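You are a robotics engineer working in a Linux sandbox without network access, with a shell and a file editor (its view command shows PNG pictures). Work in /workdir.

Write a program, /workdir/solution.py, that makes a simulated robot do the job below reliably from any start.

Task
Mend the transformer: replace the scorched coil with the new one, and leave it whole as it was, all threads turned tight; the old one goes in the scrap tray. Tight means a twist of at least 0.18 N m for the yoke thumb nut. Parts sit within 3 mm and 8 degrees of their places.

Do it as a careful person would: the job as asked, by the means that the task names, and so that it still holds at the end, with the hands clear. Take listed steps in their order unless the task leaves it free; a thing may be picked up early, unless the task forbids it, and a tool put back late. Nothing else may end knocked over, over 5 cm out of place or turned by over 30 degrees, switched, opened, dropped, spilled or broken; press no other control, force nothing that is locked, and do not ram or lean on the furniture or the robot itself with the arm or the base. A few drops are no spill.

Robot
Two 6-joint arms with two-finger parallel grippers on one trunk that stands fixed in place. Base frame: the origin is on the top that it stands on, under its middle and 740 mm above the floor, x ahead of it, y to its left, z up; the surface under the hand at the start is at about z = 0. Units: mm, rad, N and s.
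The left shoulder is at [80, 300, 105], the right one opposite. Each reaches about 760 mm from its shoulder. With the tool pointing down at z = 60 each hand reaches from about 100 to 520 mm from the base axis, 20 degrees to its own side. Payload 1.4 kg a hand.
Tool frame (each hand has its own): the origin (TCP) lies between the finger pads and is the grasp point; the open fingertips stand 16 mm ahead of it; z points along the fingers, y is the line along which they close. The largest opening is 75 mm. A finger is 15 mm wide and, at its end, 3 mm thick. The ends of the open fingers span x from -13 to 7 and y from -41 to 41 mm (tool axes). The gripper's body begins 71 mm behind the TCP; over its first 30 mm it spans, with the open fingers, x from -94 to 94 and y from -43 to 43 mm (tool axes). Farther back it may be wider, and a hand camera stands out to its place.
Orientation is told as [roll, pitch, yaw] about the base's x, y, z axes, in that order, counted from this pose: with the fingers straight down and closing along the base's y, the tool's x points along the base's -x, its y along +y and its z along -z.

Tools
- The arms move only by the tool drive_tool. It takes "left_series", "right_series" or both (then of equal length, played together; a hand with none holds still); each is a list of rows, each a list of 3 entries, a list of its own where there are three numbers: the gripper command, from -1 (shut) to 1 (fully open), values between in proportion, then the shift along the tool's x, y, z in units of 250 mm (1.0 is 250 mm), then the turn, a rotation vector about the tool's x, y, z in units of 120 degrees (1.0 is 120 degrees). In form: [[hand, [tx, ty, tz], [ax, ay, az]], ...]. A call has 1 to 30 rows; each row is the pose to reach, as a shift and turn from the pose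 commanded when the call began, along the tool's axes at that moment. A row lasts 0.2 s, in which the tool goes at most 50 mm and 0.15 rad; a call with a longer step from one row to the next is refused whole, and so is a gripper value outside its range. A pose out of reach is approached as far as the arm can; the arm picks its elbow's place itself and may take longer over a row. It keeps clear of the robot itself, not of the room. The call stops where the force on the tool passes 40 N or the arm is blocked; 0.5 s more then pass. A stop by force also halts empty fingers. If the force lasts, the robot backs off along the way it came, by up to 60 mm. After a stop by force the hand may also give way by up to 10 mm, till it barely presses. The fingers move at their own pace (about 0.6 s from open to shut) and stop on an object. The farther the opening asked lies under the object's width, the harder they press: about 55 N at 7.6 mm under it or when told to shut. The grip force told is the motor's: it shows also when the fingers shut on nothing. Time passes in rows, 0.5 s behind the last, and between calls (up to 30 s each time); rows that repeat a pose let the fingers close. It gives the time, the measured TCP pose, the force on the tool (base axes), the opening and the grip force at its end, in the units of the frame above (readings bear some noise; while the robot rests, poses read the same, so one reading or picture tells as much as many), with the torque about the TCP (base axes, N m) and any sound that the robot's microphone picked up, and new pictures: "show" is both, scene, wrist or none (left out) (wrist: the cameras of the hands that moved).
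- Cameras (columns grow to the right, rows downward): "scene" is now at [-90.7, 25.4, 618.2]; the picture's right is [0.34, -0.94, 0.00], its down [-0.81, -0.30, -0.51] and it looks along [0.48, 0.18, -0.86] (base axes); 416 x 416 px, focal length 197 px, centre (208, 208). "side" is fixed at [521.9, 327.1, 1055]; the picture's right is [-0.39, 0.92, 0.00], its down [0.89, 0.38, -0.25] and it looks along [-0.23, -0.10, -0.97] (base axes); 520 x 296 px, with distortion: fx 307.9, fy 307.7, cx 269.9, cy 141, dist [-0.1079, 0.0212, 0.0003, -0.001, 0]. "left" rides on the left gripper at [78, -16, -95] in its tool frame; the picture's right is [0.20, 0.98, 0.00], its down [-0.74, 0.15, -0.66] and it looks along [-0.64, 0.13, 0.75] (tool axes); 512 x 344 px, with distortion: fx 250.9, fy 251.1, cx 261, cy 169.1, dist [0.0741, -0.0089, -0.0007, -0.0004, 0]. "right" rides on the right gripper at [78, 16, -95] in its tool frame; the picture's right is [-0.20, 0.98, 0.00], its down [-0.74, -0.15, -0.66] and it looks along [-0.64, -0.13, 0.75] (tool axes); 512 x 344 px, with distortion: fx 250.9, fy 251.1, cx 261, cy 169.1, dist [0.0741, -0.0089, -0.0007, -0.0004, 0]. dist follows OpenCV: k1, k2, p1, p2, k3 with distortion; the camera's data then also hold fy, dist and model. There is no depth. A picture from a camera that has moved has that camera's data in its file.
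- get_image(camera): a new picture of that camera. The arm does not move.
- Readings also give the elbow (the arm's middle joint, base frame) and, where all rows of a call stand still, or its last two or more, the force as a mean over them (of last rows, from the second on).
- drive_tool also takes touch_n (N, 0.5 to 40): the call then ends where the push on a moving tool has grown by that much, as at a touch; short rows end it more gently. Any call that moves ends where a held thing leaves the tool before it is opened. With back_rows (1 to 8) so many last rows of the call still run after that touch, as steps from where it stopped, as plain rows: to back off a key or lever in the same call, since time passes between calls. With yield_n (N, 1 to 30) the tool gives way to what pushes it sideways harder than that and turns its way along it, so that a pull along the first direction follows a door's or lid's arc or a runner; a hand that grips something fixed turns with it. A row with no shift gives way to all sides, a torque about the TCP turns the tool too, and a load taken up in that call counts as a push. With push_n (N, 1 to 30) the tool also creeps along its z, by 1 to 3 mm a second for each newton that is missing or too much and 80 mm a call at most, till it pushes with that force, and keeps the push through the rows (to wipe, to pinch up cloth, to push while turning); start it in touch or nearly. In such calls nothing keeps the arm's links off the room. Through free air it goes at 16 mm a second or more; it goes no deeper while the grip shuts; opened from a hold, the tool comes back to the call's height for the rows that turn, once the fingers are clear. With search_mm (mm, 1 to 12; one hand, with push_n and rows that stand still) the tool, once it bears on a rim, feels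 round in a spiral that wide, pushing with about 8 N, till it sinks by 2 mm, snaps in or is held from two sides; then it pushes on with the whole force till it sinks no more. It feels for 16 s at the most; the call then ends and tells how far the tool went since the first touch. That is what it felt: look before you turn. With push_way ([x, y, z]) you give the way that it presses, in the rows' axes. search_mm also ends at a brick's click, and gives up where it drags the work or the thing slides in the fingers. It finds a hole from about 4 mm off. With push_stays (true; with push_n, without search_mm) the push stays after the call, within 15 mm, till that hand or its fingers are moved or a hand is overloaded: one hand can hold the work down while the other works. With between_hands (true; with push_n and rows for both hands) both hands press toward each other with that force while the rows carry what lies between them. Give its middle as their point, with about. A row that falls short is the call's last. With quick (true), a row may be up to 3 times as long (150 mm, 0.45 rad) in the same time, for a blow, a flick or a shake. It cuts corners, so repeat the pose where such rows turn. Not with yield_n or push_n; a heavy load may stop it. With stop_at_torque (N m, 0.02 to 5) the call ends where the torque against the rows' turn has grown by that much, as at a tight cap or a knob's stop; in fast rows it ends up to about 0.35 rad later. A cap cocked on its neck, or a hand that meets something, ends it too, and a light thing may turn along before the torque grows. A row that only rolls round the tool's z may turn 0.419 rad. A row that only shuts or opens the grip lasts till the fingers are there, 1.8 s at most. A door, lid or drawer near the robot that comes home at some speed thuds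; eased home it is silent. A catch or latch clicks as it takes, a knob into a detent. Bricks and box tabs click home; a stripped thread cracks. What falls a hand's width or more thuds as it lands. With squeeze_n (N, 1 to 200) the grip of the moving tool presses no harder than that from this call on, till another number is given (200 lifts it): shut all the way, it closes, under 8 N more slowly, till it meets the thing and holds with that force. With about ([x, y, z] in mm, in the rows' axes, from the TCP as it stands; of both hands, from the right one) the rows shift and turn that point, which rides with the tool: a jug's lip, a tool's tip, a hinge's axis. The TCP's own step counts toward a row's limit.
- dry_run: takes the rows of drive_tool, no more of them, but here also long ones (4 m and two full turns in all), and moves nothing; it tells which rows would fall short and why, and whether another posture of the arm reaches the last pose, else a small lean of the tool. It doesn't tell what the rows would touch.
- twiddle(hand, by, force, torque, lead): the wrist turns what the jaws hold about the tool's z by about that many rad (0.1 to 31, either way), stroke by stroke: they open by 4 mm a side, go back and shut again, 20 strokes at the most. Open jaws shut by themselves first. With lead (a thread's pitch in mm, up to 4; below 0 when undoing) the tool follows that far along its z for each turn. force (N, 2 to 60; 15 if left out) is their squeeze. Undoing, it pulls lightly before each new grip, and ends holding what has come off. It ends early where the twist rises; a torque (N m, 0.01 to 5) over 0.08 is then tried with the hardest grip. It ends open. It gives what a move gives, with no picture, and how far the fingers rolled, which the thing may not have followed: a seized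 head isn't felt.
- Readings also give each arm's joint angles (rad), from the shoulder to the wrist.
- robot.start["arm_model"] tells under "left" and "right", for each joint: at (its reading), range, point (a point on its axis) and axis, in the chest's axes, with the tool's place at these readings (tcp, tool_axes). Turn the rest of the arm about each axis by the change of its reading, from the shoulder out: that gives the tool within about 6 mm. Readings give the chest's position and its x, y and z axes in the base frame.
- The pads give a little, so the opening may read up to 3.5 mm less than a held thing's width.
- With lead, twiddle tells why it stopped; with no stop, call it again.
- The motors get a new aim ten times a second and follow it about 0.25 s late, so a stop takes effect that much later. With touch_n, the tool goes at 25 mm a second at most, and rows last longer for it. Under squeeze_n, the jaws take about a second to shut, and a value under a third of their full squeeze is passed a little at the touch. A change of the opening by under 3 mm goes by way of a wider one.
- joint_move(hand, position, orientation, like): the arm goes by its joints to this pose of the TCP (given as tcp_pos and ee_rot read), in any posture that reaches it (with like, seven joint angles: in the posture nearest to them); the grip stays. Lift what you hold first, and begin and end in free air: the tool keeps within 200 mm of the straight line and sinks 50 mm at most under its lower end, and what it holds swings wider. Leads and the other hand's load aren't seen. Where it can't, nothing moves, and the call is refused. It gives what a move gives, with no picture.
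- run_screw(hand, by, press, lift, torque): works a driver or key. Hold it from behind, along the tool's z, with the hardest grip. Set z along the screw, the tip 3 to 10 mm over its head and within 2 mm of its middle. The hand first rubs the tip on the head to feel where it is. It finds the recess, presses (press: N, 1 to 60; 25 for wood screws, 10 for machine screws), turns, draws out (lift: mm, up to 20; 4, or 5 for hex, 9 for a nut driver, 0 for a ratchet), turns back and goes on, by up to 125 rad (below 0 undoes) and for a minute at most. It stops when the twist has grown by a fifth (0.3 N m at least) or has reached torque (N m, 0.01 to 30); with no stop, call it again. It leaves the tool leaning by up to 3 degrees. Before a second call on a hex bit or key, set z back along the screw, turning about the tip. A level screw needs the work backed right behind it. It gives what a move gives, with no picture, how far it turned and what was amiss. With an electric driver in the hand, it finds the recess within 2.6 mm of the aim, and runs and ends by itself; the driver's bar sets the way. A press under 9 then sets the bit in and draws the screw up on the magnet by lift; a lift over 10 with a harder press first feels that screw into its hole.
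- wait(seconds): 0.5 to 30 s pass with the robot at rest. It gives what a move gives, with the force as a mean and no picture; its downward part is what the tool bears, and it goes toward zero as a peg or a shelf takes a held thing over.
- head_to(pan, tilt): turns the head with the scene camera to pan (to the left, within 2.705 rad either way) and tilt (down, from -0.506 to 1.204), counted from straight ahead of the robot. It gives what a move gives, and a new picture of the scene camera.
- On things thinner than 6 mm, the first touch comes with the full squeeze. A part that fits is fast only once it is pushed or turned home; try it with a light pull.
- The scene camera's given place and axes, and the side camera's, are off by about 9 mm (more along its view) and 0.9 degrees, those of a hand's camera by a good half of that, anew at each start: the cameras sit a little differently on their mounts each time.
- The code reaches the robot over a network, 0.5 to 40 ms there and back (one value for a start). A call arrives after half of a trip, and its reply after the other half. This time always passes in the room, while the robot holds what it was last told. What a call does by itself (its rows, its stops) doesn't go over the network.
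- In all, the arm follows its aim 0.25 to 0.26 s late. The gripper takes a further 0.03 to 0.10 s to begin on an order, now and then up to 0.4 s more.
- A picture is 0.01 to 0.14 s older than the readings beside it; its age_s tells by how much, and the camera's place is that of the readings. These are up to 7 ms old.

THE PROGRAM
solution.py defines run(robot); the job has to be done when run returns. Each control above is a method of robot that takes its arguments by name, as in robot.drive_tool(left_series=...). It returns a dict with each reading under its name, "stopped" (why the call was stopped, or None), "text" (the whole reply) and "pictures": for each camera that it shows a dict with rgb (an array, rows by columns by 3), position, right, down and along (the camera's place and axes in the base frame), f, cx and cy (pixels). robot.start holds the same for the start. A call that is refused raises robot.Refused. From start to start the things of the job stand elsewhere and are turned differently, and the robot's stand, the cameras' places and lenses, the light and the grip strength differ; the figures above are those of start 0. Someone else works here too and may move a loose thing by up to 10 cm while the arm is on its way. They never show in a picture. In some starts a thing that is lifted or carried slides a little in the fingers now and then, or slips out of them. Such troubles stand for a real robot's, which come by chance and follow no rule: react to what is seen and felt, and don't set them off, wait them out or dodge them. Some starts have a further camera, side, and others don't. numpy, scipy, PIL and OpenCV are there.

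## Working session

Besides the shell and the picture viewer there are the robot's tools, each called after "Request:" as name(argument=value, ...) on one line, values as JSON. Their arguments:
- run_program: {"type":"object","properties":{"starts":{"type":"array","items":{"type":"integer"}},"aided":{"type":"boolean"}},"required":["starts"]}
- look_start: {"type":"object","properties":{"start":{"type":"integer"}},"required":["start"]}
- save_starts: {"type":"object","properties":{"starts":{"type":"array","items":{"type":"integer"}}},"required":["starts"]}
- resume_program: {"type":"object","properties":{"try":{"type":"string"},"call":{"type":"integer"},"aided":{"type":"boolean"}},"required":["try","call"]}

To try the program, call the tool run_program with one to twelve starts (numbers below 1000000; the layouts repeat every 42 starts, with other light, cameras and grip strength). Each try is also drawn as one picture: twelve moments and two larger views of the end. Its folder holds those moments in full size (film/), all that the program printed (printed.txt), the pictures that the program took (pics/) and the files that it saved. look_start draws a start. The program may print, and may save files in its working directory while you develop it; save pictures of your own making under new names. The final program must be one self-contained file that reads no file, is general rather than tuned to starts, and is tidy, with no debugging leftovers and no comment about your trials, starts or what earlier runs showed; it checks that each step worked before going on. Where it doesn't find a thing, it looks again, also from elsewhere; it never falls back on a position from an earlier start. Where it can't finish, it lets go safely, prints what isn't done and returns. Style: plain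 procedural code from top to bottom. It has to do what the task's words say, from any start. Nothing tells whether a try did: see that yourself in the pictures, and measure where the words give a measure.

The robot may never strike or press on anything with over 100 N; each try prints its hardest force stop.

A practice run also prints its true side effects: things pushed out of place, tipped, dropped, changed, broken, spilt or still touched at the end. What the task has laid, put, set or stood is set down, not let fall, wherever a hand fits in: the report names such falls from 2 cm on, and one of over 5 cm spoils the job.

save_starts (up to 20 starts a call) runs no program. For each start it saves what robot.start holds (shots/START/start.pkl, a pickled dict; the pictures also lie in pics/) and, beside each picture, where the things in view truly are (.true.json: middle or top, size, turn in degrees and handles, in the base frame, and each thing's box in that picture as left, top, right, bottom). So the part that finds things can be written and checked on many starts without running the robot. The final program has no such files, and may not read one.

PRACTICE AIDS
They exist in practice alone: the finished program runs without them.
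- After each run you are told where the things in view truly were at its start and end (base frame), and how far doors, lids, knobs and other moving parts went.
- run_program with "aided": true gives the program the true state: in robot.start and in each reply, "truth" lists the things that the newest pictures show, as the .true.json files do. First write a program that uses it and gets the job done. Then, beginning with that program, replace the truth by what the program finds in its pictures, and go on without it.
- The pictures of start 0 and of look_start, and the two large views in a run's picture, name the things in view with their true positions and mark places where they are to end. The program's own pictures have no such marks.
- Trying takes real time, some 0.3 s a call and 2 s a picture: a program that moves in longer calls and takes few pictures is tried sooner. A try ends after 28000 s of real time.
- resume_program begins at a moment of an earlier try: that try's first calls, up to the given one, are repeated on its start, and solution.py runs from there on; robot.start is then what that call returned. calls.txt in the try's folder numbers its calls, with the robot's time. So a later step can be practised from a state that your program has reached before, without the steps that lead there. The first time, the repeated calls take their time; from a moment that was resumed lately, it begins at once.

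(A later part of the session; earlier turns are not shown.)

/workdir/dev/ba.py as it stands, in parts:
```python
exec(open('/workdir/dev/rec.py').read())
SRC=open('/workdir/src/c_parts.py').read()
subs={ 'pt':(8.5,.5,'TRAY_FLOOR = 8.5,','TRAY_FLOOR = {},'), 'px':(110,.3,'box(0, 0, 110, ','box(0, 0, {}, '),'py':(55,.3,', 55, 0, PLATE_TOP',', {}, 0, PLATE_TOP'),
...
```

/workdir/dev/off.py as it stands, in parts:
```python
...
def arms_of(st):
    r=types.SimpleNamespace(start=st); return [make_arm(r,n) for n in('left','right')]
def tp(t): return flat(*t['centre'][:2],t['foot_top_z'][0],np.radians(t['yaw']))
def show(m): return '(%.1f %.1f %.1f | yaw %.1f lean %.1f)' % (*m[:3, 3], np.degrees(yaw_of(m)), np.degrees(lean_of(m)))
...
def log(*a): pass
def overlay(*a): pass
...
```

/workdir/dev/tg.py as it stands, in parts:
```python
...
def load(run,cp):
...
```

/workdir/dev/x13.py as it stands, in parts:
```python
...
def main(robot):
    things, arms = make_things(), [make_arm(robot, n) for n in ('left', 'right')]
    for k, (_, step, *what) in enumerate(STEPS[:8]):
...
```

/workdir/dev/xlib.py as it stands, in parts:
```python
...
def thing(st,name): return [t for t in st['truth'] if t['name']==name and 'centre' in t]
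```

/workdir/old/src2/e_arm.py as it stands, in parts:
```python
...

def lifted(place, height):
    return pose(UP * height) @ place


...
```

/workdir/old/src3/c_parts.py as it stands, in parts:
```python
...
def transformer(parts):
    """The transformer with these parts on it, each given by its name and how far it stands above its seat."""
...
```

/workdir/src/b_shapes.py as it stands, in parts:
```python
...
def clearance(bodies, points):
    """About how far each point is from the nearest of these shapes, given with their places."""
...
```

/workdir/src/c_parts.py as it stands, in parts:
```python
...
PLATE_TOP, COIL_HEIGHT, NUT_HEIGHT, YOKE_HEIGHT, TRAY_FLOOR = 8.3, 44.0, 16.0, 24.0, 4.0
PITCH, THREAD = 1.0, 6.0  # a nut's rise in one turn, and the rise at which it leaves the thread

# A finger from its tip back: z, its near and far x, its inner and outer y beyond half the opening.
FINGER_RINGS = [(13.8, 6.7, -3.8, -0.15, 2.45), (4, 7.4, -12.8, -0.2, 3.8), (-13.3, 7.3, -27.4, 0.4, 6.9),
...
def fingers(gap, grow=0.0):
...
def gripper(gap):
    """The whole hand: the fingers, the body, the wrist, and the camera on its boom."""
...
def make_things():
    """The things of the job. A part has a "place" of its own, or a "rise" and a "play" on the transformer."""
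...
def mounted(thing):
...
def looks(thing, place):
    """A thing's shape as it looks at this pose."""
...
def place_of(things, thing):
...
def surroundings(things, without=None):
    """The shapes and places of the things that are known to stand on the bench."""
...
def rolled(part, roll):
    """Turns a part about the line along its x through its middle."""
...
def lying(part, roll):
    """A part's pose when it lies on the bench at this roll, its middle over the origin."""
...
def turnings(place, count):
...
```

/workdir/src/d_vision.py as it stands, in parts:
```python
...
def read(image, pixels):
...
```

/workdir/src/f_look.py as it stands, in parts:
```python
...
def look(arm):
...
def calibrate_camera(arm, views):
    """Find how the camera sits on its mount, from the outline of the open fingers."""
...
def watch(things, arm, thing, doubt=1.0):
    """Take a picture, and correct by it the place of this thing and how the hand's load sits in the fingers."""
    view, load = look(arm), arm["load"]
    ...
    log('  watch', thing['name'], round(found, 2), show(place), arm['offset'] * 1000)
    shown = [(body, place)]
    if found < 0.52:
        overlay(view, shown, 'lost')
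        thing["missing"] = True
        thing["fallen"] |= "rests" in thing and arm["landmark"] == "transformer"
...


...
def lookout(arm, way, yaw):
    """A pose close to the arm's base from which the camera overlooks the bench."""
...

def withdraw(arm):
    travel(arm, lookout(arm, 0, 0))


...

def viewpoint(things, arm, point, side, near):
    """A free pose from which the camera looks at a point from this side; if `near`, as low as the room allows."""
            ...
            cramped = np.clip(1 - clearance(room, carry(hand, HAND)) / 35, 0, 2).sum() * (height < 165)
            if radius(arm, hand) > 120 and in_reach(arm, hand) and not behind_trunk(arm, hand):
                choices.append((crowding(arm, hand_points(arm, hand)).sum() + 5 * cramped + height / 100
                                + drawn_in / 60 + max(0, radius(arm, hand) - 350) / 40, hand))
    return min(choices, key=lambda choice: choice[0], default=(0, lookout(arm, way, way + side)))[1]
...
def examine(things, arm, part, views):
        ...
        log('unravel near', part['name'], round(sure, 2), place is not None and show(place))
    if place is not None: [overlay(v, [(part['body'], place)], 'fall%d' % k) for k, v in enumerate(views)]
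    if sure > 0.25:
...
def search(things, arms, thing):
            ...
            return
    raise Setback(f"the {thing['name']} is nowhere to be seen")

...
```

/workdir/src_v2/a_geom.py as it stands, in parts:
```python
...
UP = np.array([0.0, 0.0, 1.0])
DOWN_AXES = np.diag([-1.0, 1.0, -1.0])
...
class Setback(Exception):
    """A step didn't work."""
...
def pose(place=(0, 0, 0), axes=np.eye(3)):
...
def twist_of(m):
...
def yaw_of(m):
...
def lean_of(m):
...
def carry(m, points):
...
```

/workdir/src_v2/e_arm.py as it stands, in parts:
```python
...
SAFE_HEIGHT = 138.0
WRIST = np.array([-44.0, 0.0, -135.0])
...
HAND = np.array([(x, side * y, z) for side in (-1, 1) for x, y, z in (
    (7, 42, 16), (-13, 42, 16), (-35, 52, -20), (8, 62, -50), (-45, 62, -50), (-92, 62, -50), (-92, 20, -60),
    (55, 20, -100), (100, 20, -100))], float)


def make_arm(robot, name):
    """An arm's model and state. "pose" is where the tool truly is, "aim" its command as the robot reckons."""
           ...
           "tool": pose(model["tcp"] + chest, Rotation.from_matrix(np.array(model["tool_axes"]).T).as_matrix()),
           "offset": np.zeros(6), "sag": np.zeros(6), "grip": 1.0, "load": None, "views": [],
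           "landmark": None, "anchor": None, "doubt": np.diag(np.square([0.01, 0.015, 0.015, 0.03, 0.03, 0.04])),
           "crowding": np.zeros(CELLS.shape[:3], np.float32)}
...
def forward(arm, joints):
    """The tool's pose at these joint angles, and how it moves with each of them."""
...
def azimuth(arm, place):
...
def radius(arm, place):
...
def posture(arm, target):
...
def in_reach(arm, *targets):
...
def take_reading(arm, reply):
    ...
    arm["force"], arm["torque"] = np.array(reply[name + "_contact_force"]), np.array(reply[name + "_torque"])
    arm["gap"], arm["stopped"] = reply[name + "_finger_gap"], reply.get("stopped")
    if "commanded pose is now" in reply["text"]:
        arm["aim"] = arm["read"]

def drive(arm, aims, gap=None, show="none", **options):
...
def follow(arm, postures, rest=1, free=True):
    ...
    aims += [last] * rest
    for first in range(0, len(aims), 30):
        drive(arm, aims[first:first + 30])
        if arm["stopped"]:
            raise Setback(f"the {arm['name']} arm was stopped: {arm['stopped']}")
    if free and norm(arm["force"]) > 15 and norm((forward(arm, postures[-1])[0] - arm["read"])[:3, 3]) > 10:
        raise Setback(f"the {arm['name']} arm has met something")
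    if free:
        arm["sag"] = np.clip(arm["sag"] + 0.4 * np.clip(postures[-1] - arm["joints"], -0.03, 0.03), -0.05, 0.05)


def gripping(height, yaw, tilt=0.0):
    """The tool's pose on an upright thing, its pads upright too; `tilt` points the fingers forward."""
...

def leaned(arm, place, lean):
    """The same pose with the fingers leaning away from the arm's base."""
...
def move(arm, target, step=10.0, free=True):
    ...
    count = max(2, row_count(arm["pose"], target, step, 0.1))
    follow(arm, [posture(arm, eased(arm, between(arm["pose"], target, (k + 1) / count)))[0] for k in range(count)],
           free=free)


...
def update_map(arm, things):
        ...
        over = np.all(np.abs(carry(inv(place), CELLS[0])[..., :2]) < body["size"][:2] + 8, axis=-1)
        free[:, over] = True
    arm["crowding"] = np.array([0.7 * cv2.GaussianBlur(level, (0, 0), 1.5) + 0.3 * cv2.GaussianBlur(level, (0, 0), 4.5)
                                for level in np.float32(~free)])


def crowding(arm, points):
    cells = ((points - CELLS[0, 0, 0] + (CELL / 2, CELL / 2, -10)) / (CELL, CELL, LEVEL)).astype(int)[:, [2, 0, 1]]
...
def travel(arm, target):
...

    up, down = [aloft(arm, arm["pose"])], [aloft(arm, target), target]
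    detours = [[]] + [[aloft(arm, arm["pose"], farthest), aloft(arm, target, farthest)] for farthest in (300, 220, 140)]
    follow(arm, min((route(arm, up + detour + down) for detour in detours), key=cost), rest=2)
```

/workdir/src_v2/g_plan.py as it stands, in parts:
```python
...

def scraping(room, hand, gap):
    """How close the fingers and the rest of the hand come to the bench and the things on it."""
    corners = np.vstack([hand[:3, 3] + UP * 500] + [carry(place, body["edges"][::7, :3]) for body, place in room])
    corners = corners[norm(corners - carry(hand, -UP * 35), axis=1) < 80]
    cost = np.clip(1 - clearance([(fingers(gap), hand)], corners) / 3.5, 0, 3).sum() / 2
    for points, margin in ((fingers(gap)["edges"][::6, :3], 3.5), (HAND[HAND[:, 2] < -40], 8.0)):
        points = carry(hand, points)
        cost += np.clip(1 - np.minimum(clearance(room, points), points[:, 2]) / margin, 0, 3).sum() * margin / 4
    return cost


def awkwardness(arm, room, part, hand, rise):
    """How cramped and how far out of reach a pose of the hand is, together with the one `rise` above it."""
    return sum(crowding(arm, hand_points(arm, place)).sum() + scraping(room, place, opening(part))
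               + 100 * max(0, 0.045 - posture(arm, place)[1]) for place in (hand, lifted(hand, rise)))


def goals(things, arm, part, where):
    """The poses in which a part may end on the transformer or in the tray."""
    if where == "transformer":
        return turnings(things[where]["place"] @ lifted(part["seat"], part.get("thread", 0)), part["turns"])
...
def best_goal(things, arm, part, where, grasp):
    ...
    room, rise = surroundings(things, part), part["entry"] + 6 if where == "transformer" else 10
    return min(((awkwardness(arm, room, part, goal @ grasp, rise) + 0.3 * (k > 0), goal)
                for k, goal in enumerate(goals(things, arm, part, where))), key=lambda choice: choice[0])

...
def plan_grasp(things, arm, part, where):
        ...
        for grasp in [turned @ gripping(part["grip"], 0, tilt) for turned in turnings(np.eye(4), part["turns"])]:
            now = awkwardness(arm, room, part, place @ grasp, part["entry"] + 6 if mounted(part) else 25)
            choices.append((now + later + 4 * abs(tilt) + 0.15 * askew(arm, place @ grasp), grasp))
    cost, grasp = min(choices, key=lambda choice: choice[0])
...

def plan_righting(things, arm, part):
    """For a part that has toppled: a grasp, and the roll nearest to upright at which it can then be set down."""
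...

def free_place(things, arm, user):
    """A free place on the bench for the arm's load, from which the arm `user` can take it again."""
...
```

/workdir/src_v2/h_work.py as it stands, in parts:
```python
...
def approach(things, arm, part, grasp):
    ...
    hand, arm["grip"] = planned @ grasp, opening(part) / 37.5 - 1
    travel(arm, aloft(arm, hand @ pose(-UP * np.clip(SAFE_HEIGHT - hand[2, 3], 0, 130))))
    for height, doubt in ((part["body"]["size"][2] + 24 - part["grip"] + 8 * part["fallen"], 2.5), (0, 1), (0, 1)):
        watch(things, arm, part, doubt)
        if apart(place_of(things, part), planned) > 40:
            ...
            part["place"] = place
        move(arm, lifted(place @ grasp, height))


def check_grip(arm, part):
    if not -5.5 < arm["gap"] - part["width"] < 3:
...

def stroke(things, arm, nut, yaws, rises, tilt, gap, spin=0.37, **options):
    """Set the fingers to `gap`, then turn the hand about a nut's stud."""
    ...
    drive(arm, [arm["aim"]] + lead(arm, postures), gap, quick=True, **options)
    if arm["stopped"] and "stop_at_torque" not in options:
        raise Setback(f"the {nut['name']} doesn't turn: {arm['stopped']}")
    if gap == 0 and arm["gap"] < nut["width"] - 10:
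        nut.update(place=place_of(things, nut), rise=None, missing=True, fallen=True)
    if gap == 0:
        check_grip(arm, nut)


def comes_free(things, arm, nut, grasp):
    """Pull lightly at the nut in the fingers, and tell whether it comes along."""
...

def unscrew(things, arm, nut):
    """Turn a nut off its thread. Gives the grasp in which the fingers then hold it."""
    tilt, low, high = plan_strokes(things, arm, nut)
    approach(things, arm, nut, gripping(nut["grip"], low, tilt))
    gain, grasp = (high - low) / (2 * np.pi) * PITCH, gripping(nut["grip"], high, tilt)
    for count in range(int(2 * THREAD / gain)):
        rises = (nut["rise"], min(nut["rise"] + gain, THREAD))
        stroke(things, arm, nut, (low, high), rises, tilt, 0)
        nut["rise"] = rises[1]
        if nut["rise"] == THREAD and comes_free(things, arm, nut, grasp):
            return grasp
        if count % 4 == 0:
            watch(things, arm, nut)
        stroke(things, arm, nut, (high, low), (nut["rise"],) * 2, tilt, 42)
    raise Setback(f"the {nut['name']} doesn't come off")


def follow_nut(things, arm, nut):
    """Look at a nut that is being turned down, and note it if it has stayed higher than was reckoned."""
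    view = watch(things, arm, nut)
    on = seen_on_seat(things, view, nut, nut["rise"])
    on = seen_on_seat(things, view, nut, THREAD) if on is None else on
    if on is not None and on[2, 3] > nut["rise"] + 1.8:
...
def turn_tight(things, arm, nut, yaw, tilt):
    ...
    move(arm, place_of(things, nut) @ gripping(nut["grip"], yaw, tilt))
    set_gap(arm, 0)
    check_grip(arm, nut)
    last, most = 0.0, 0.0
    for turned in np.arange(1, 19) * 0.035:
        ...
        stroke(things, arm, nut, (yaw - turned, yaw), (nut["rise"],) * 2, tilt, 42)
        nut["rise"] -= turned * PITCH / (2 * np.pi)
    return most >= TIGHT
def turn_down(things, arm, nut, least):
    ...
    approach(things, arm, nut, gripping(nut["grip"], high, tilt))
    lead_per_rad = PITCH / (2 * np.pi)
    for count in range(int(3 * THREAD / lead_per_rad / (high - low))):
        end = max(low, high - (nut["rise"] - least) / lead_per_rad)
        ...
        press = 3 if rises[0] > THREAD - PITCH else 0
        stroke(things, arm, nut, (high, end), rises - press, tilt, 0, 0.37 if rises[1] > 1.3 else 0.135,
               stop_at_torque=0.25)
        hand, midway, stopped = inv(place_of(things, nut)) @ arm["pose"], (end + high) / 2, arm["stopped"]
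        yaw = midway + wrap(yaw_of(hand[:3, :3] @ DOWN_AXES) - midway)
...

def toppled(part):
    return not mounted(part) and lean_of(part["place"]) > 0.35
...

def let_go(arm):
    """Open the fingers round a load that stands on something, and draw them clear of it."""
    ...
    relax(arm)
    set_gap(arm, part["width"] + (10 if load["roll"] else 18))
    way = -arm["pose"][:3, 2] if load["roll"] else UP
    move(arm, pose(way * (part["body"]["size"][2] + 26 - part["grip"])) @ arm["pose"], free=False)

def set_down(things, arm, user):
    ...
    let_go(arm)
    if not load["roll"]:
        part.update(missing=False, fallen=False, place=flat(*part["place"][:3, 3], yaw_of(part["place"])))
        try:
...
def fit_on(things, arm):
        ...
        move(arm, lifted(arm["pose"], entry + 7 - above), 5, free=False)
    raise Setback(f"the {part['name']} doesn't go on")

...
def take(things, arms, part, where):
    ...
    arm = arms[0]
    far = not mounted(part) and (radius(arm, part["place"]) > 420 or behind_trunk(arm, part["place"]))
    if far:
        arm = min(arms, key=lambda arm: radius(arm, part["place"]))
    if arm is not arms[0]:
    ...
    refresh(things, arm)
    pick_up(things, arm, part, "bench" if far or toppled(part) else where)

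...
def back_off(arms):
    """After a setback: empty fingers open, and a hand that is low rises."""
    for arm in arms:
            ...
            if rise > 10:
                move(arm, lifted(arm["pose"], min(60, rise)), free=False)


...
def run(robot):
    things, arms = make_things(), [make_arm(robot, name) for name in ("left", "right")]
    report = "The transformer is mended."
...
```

```bash
cd /workdir && cat > dev/ed.py <<'EOF'
def sub(f, old, new, count=1):
    p='/workdir/src/'+f; s=open(p).read()
    assert s.count(old)>=1, (f, old[:60])
    assert count!=1 or s.count(old)==1, (f, 'multiple', old[:60])
    open(p,'w').write(s.replace(old,new))
def swap(f, start, end, new):
    p='/workdir/src/'+f; s=open(p).read(); a=s.index(start); b=s.index(end,a+1) if end else len(s)
    open(p,'w').write(s[:a]+new+s[b:])
EOF
python3 - <<'EOF'
exec(open('dev/ed.py').read())
# ---- arm
sub('e_arm.py','''    (7, 42, 16), (-13, 42, 16), (-35, 52, -20), (8, 62, -50), (-45, 62, -50), (-92, 62, -50), (-92, 20, -60),
    (55, 20, -100), (100, 20, -100))], float)''','''    (7, 42, 16), (-13, 42, 16), (-35, 52, -20), (8, 62, -50), (-45, 62, -50), (-96, 62, -50), (-94, 20, -62),
    (55, 20, -103), (98, 30, -85))], float)''')
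sub('e_arm.py','''"offset": np.zeros(6), "sag": np.zeros(6), "grip": 1.0, "load": None, "views": [],
''','''"offset": np.zeros(6), "sag": np.zeros(6), "grip": 1.0, "load": None, "views": [], "tried": [],
           "mate": None, "in_the_way": False,
''')
sub('e_arm.py','''    arm["gap"], arm["stopped"] = reply[name + "_finger_gap"], reply.get("stopped")
''','''    arm["gap"], arm["stopped"] = reply[name + "_finger_gap"], reply.get("stopped")
    arm["elbow"] = np.array(reply[name + "_elbow"])
''')
swap('e_arm.py','''    for first in range(0, len(aims), 30):''','''    if free:
        arm["sag"]''','''    for first in range(0, len(aims), 30):
        text = drive(arm, aims[first:first + 30])["text"]
        if arm["stopped"]:
            raise Setback(f"the {arm['name']} arm was stopped: {arm['stopped']}")
    short = norm((forward(arm, postures[-1])[0] - arm["read"])[:3, 3])
    if "would meet" in text and short > 5:
        arm["mate"]["in_the_way"] = "other arm" in text
        raise Setback(f"the robot is in the way of its {arm['name']} arm")
    if free and norm(arm["force"]) > 15 and short > 10:
        raise Setback(f"the {arm['name']} arm has met something")
''')
sub('e_arm.py','''    follow(arm, [posture(arm, eased(arm, between(arm["pose"], target, (k + 1) / count)))[0] for k in range(count)],
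           free=free)
''','''    postures = [posture(arm, eased(arm, between(arm["pose"], target, (k + 1) / count)))[0] for k in range(count)]
    if np.abs(np.diff([arm["joints"]] + postures, axis=0)).max() > 0.6:
        raise Setback(f"the {arm['name']} arm has no straight way to its goal")
    follow(arm, postures, free=free)
''')
sub('e_arm.py','''        free[:, over] = True
''','''        free[:, over] = True
    mate = arm["mate"]
    wrist = carry(mate["pose"], WRIST)
    for point in np.vstack([np.linspace(mate["elbow"], end, 7) for end in (mate["base"], wrist)] + [carry(mate["pose"], HAND)]):
        free &= ((CELLS - point) ** 2).sum(-1) > 55 ** 2
''')
sub('e_arm.py','''    up, down = [aloft(arm, arm["pose"])], [aloft(arm, target), target]
    detours = [[]] + [[aloft(arm, arm["pose"], farthest), aloft(arm, target, farthest)] for farthest in (300, 220, 140)]
    follow(arm, min((route(arm, up + detour + down) for detour in detours), key=cost), rest=2)''',
'''    if posture(arm, target)[1] < -0.3:
        raise Setback(f"the {arm['name']} arm doesn't reach its goal")
    up, down, routes = [aloft(arm, arm["pose"])], [aloft(arm, target)], []
    for farthest in (None, 300, 220, 140):
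        detour = [aloft(arm, place, farthest) for place in (arm["pose"], target)] if farthest else []
        routes.append(route(arm, [station for station in up + detour + down if in_reach(arm, station)] + [target]))
    follow(arm, min(routes, key=cost), rest=2)''')
sub('e_arm.py','''def make_arm(robot, name):''','''def make_arms(robot):
    left, right = make_arm(robot, "left"), make_arm(robot, "right")
    left["mate"], right["mate"] = right, left
    return [left, right]


def make_arm(robot, name):''')
sub('e_arm.py','''def lifted''' if False else '''def leaned(arm, place, lean):''','''def backed(hand, length):
    """The tool's pose drawn back along its fingers."""
    return hand @ pose(-UP * length)


def leaned(arm, place, lean):''')
# ---- look
sub('f_look.py','''    shown = [(body, place)]
''','''    shown = [(body, place)]
    if not information.any():
        return view
''')
sub('f_look.py','''    """Take a picture, and correct by it the place of this thing and how the hand's load sits in the fingers."""''',
'''    """Take a picture, and correct by it the place of this thing, unless it is hidden, and of the hand's load."""''')
swap('f_look.py','def withdraw(arm):','def viewpoint(','''def draw_in(arm):
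    """Bring the hand close to the arm's base. While the room is unknown, the fingers are nearly shut for that."""
    grip = arm["grip"]
    if not arm["views"]:
        set_gap(arm, 10)
    travel(arm, lookout(arm, azimuth(arm, arm["pose"]), yaw_of(arm["pose"][:3, :3] @ DOWN_AXES)))
    arm["grip"] = grip


def withdraw(arm):
    travel(arm, lookout(arm, 0, 0))


def give_way(arm):
    """Draw the hand in, and turn the arm away from the other one as far as the room is known to be free."""
    draw_in(arm)
    ways = np.sign(arm["base"][1]) * np.array([0.9, 0.6, 0.3] if arm["views"] else [])
    asides = [aside for aside in (lookout(arm, way, way) for way in ways) if crowding(arm, hand_points(arm, aside)).sum() < 1]
    travel(arm, asides[0] if asides else lookout(arm, 0, 0))


def sweep(arm):
    """Draw the hand in, and take pictures of the bench all round the arm."""
    inward, views = -np.sign(arm["base"][1]), []
    draw_in(arm)
    for way, yaw in ((0.3, -1.2), (0.3, -0.45), (0.3, 0.3), (0.9, 0.9), (1.3, 1.6)):
        travel(arm, lookout(arm, way * inward, yaw * inward))
        views.append(look(arm))
    if not arm["views"]:
        calibrate_camera(arm, views)
    arm["views"] += views
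    return views


''')
sub('f_look.py','''            if radius(arm, hand) > 120 and in_reach(arm, hand) and not behind_trunk(arm, hand):
                choices.append((crowding(arm, hand_points(arm, hand)).sum() + 5 * cramped + height / 100
                                + drawn_in / 60 + max(0, radius(arm, hand) - 350) / 40, hand))''',
'''            crowded = crowding(arm, hand_points(arm, hand)).sum()
            if crowded < 3 and radius(arm, hand) > 120 and in_reach(arm, hand) and not behind_trunk(arm, hand):
                choices.append((crowded + 5 * cramped + height / 100 + drawn_in / 60
                                + max(0, radius(arm, hand) - 350) / 40, hand))''')
sub('f_look.py','''    raise Setback(f"the {thing['name']} is nowhere to be seen")''','''    thing["fallen"] = "rests" in thing and thing["place"] is not None
    raise Setback(f"the {thing['name']} is nowhere to be seen")''')
sub('f_look.py','''[overlay(v, [(part['body'], place)]''','''[overlay(v, [(looks(part, place), place)]''')
# ---- plan
swap('g_plan.py','def scraping(','def goals(','''def scraping(room, hand, gap):
    """How close the hand comes to the bench and the things on it. Its fingertips may come closer than the rest."""
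    body = gripper(gap)
    own = body["edges"][::5, :3]
    others = np.vstack([UP * 500] + [carry(inv(hand) @ place, other["edges"][::4, :3]) for other, place in room])
    others, points = others[norm(others + UP * 70, axis=1) < 125], carry(hand, own)
    spaces = np.r_[np.minimum(clearance(room, points), points[:, 2] + 3 * (own[:, 2] > 0)),
                   clearance([(body, np.eye(4))], others)]
    margins = np.interp(np.r_[own[:, 2], others[:, 2]], (-50, 0), (9, 3.5))
    return 5 * np.clip(1 - spaces / margins, 0, 3).max() ** 2


def awkwardness(arm, room, part, hands):
    """How cramped and how far out of reach these poses of the hand are, and how like those that have failed."""
    cost = sum(2.5 * np.exp(-norm(twist_of(inv(tried) @ hands[0]) / (60, 60, 60, 0.5, 0.5, 0.5))) for tried in arm["tried"])
    return cost + sum(crowding(arm, hand_points(arm, hand)).sum() + scraping(room, hand, opening(part))
                      + 100 * max(0, 0.045 - posture(arm, hand)[1]) for hand in hands)


''')
sub('g_plan.py','''    return min(((awkwardness(arm, room, part, goal @ grasp, rise) + 0.3 * (k > 0), goal)
''','''    return min(((awkwardness(arm, room, part, [goal @ grasp, lifted(goal @ grasp, rise)]) + 0.3 * (k > 0), goal)
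''')
sub('g_plan.py','''            now = awkwardness(arm, room, part, place @ grasp, part["entry"] + 6 if mounted(part) else 25)
            choices.append((now + later + 4 * abs(tilt) + 0.15 * askew(arm, place @ grasp), grasp))''',
'''            hand = place @ grasp
            now = awkwardness(arm, room, part, [hand, lifted(hand, part["entry"] + 6 if mounted(part) else 25)])
            choices.append((now + later + 4 * abs(tilt) + 0.15 * askew(arm, hand), grasp))''')
swap('g_plan.py','def plan_righting(','def free_place(','''def least_roll(part, grasp, side):
    """The roll nearest to upright at which a part can be set down, gripped from `side`; None if there is none."""
    for roll in np.linspace(0, -side, 1 + int(abs(side) / 0.04)):
        hand = lying(part, roll) @ grasp
        if hand[2, 2] < -0.5 and scraping([], hand, part["width"] + 4) < 1:
            return roll
    return None


def plan_rescue(things, arm, part):
    """For a part that has toppled or lies cramped: a grasp, and the roll at which it can then be set down."""
    room, choices = surroundings(things, part), []
    if part["turns"] == 2:
        grasps = [(side, gripping(part["grip"] + 6 * (side != 0), 0, tilt))
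                  for side in np.arange(-2, 3) * np.pi / 2 for tilt in np.arange(-0.4, 0.9, 0.2)]
    else:
        grasps = [(side, gripping(part["grip"], np.pi / 2)) for side in np.arange(-26, 27) * 0.12]
    for side, grasp in grasps:
        grasp = rolled(part, side) @ grasp
        places = [place for place in turnings(part["place"], part["turns"])
                  if (place @ grasp)[2, 2] < -0.55 and in_reach(arm, place @ grasp)]
        roll = least_roll(part, grasp, side) if places else None
        for place in places if roll is not None else ():
            hand = place @ grasp
            cost = awkwardness(arm, room, part, [hand, backed(hand, 30), backed(hand, 70)]) + 0.15 * askew(arm, hand)
            cost += 2 * (1 + hand[2, 2]) + 4 * hand[2, 1] ** 2 + np.interp(abs(roll), (0.2, 0.8, 1.75, 2), (0, 4, 7, 13))
            choices.append((cost, place, grasp, roll))
    cost, place, grasp, roll = min(choices, key=lambda choice: choice[0], default=(np.inf, None, None, None))
    if cost > 45:
        raise Setback(f"the {part['name']} lies so that it can't be gripped")
    log('rescue', part['name'], round(cost, 2), 'lean', round(lean_of(place), 2), '->', round(roll, 2), 'hand', show(place @ grasp @ pose(axes=DOWN_AXES)), 'scraping', round(scraping(room, place @ grasp, opening(part)), 2))
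    part["place"] = place
    return grasp, roll


''')
# ---- work
sub('h_work.py','''    travel(arm, aloft(arm, hand @ pose(-UP * np.clip(SAFE_HEIGHT - hand[2, 3], 0, 130))))
    for height, doubt in ((part["body"]["size"][2] + 24 - part["grip"] + 8 * part["fallen"], 2.5), (0, 1), (0, 1)):
''','''    travel(arm, aloft(arm, backed(hand, np.clip(SAFE_HEIGHT - hand[2, 3], 0, 70 if part["fallen"] else 130))))
    near = part["body"]["size"][2] + 24 - part["grip"] + 8 * part["fallen"]
    for length, doubt in [(70, 2)] * part["fallen"] + [(near, 2 if part["fallen"] else 2.5), (0, 1), (0, 1)]:
''')
sub('h_work.py','''        move(arm, lifted(place @ grasp, height))
''','''        move(arm, backed(place @ grasp, length) if part["fallen"] else lifted(place @ grasp, length))
''')
sub('h_work.py','''    if arm["stopped"] and "stop_at_torque" not in options:
        raise Setback(f"the {nut['name']} doesn't turn: {arm['stopped']}")
    if gap == 0 and arm["gap"] < nut["width"] - 10:
        nut.update(place=place_of(things, nut), rise=None, missing=True, fallen=True)
    if gap == 0:
        check_grip(arm, nut)
''','''    if gap == 0:
        check_grip(things, arm, nut)
    if arm["stopped"] and "stop_at_torque" not in options:
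        raise Setback(f"the {nut['name']} doesn't turn: {arm['stopped']}")
''')
swap('h_work.py','def check_grip(','def stroke(','''def check_grip(things, arm, part):
    if arm["gap"] < part["width"] - 10:
        part.update(place=place_of(things, part), rise=None, missing=True, fallen=True)
    if not -5.5 < arm["gap"] - part["width"] < 3:
        raise Setback(f"the fingers have missed the {part['name']}")


def seize(things, arm, part):
    set_gap(arm, 0)
    check_grip(things, arm, part)


''')
swap('h_work.py','def unscrew(','def follow_nut(','''def unscrew(things, arm, nut):
    """Turn a nut off its thread, slowly where it comes loose. Gives the grasp in which the fingers then hold it."""
    tilt, low, high = plan_strokes(things, arm, nut)
    grasp = gripping(nut["grip"], low, tilt)
    approach(things, arm, nut, grasp)
    seize(things, arm, nut)
    if nut["rise"] == THREAD and comes_free(things, arm, nut, grasp):
        return grasp
    for count in range(int(3 * THREAD / LEAD / (high - low))):
        end = min(high, low + (THREAD - nut["rise"]) / LEAD + 1.2)
        rises, grasp = (nut["rise"], min(nut["rise"] + (end - low) * LEAD, THREAD)), gripping(nut["grip"], end, tilt)
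        stroke(things, arm, nut, (low, end), rises, tilt, 0, 0.37 if rises[1] < THREAD - 0.1 else 0.15)
        nut["rise"] = rises[1]
        if nut["rise"] == THREAD and comes_free(things, arm, nut, grasp):
            return grasp
        if count % 4 == 0:
            watch(things, arm, nut)
        stroke(things, arm, nut, (end, low), (nut["rise"],) * 2, tilt, 42)
    raise Setback(f"the {nut['name']} doesn't come off")


''')
sub('h_work.py','''    set_gap(arm, 0)
    check_grip(arm, nut)
''','''    seize(things, arm, nut)
''')
sub('h_work.py','''        nut["rise"] -= turned * PITCH / (2 * np.pi)''','''        nut["rise"] -= turned * LEAD''')
sub('h_work.py','''    lead_per_rad = PITCH / (2 * np.pi)
''','')
sub('h_work.py','lead_per_rad','LEAD',0)
sub('h_work.py','''        stroke(things, arm, nut, (high, end), rises - press, tilt, 0, 0.37 if rises[1] > 1.3 else 0.135,
               stop_at_torque=0.25)
''','''        spin = 0.37 if 1.3 < rises[1] and rises[0] < THREAD - 0.3 else 0.135
        stroke(things, arm, nut, (high, end), rises - press, tilt, 0, spin, stop_at_torque=0.25)
''')
sub('c_parts.py','''at which it leaves the thread
''','''at which it leaves the thread
LEAD = PITCH / (2 * np.pi)
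''')
swap('h_work.py','def toppled(','def let_go(','''def plan_pick(things, arm, part, where):
    """A grasp that suits `where` a part is to go. One that has toppled or lies cramped has to go to the bench first:
    then the roll at which it is to be set down there is given too."""
    if mounted(part):
        return plan_grasp(things, arm, part, where), None
    if lean_of(part["place"]) < 0.2 and (lies_free(things, part) or not part["fallen"]):
        grasp = plan_grasp(things, arm, part, where)
        if scraping(surroundings(things, part), part["place"] @ grasp, opening(part)) < 2.5:
            return grasp, None
    part["fallen"] = True
    return plan_rescue(things, arm, part)


def pick_up(things, arm, part, where):
    """Take a part from the bench or off the transformer."""
    roll, miss = None, np.zeros(3)
    if mounted(part) and "thread" in part:
        grasp = unscrew(things, arm, part)
    else:
        grasp, roll = plan_pick(things, arm, part, where)
        arm["tried"].append(place_of(things, part) @ grasp)
        part["missing"] = part["fallen"]
        approach(things, arm, part, grasp)
        seize(things, arm, part)
        miss = (inv(arm["pose"]) @ place_of(things, part) @ grasp)[:3, 3] * (1, 0, 1)
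    hand, seized = place_of(things, part) @ grasp, pose(miss) @ inv(grasp)
    if roll is None:
        stations = [lifted(hand, part["entry"] + 12 if mounted(part) else 25)]
    else:
        stations = [lifted(hand, 6), lifted(backed(hand, 70), 6)]
    arm["load"] = {"thing": part, "where": where if roll is None else "bench", "grasp": grasp, "roll": roll or 0.0,
                   "rescued": roll is not None, "seized": seized, "in_hand": seized, "sag": arm["sag"]}
    part.update(place=None, rise=None, missing=False, fallen=False)
    arm["tried"] = []
    for station in stations:
        move(arm, station, 5, free=False)
    update_map(arm, things)


''')
sub('h_work.py','''    set_gap(arm, part["width"] + (10 if load["roll"] else 18))
    way = -arm["pose"][:3, 2] if load["roll"] else UP
''','''    set_gap(arm, part["width"] + (10 if load["rescued"] else 18))
    way = -arm["pose"][:3, 2] if load["rescued"] else UP
''')
sub('h_work.py','''    if not load["roll"]:
        part.update(''','''    if not load["rescued"]:
        part.update(''')
sub('h_work.py','''    raise Setback(f"the {part['name']} doesn't go on")''','''    load["where"] = "bench"
    raise Setback(f"the {part['name']} doesn't go on")''')
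sub('h_work.py','''    far = not mounted(part) and (radius(arm, part["place"]) > 420 or behind_trunk(arm, part["place"]))
''','''    far = not mounted(part) and (radius(arm, part["place"]) > 420 or behind_trunk(arm, part["place"])
                                 or len(arm["tried"]) > 1)
''')
sub('h_work.py','''"bench" if far or toppled(part) else where)''','''"bench" if far else where)''')
sub('h_work.py','''    """After a setback: empty fingers open, and a hand that is low rises."""''','''    """After a setback: empty fingers open, a hand that is low rises, and an arm that hinders the other gives way."""''')
sub('h_work.py','''                move(arm, lifted(arm["pose"], min(60, rise)), free=False)
''','''                move(arm, backed(arm["pose"], min(60, rise)) if not arm["load"] else lifted(arm["pose"], min(60, rise)), free=False)
    for arm in arms:
        if arm["in_the_way"]:
            arm["in_the_way"] = False
            give_way(arm)
''')
sub('h_work.py','''make_things(), [make_arm(robot, name) for name in ("left", "right")]''','''make_things(), make_arms(robot)''')
EOF
sed -i "s/make_things(), \[make_arm(robot, n) for n in ('left', 'right')\]/make_things(), make_arms(robot)/" dev/x13.py
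sed -i "s/return \[make_arm(r,n) for n in('left','right')\]/return make_arms(r)/" dev/off.py
python3 dev/names.py | grep -v "unused local"; grep -n "reply\b" src/e_arm.py | head -20
```

```text
unused top ['COPPER', 'checkpoint', 'draw_map', 'job', 'restore', 'resume', 'time', 'true_flat']
89:def take_reading(arm, reply):
91:    axes = Rotation.from_euler("xyz", reply[name + "_ee_rot"]).as_matrix() @ DOWN_AXES
92:    arm["read"] = pose(reply[name + "_tcp_pos"], axes)
93:    arm["joints"] = solve(arm, arm["read"], np.array(reply[name + "_joint angles"])[JOINTS])[0]
95:    arm["force"], arm["torque"] = np.array(reply[name + "_contact_force"]), np.array(reply[name + "_torque"])
96:    arm["gap"], arm["stopped"] = reply[name + "_finger_gap"], reply.get("stopped")
97:    arm["elbow"] = np.array(reply[name + "_elbow"])
98:    if "commanded pose is now" in reply["text"]:
109:        reply = arm["robot"].drive_tool(**{arm["name"] + "_series": rows}, show=show, **options)
113:    take_reading(arm, reply)
119:    return reply
```

```bash
cd /workdir && ls && wc -l src/*.py && cat mk.sh
```

```text
dev
lg.sh
mk.sh
old
pics
runs
shots
solution.py
src
src_v1
src_v2
start0
   77 src/a_geom.py
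   66 src/b_shapes.py
  174 src/c_parts.py
  218 src/d_vision.py
  295 src/e_arm.py
  431 src/f_look.py
  147 src/g_plan.py
  445 src/h_work.py
 1853 total
#!/bin/bash
cd /workdir; cat src/[a-h]_*.py dev/wrap.py "$@" > solution.py; python3 -c "import ast;ast.parse(open('solution.py').read())"
```

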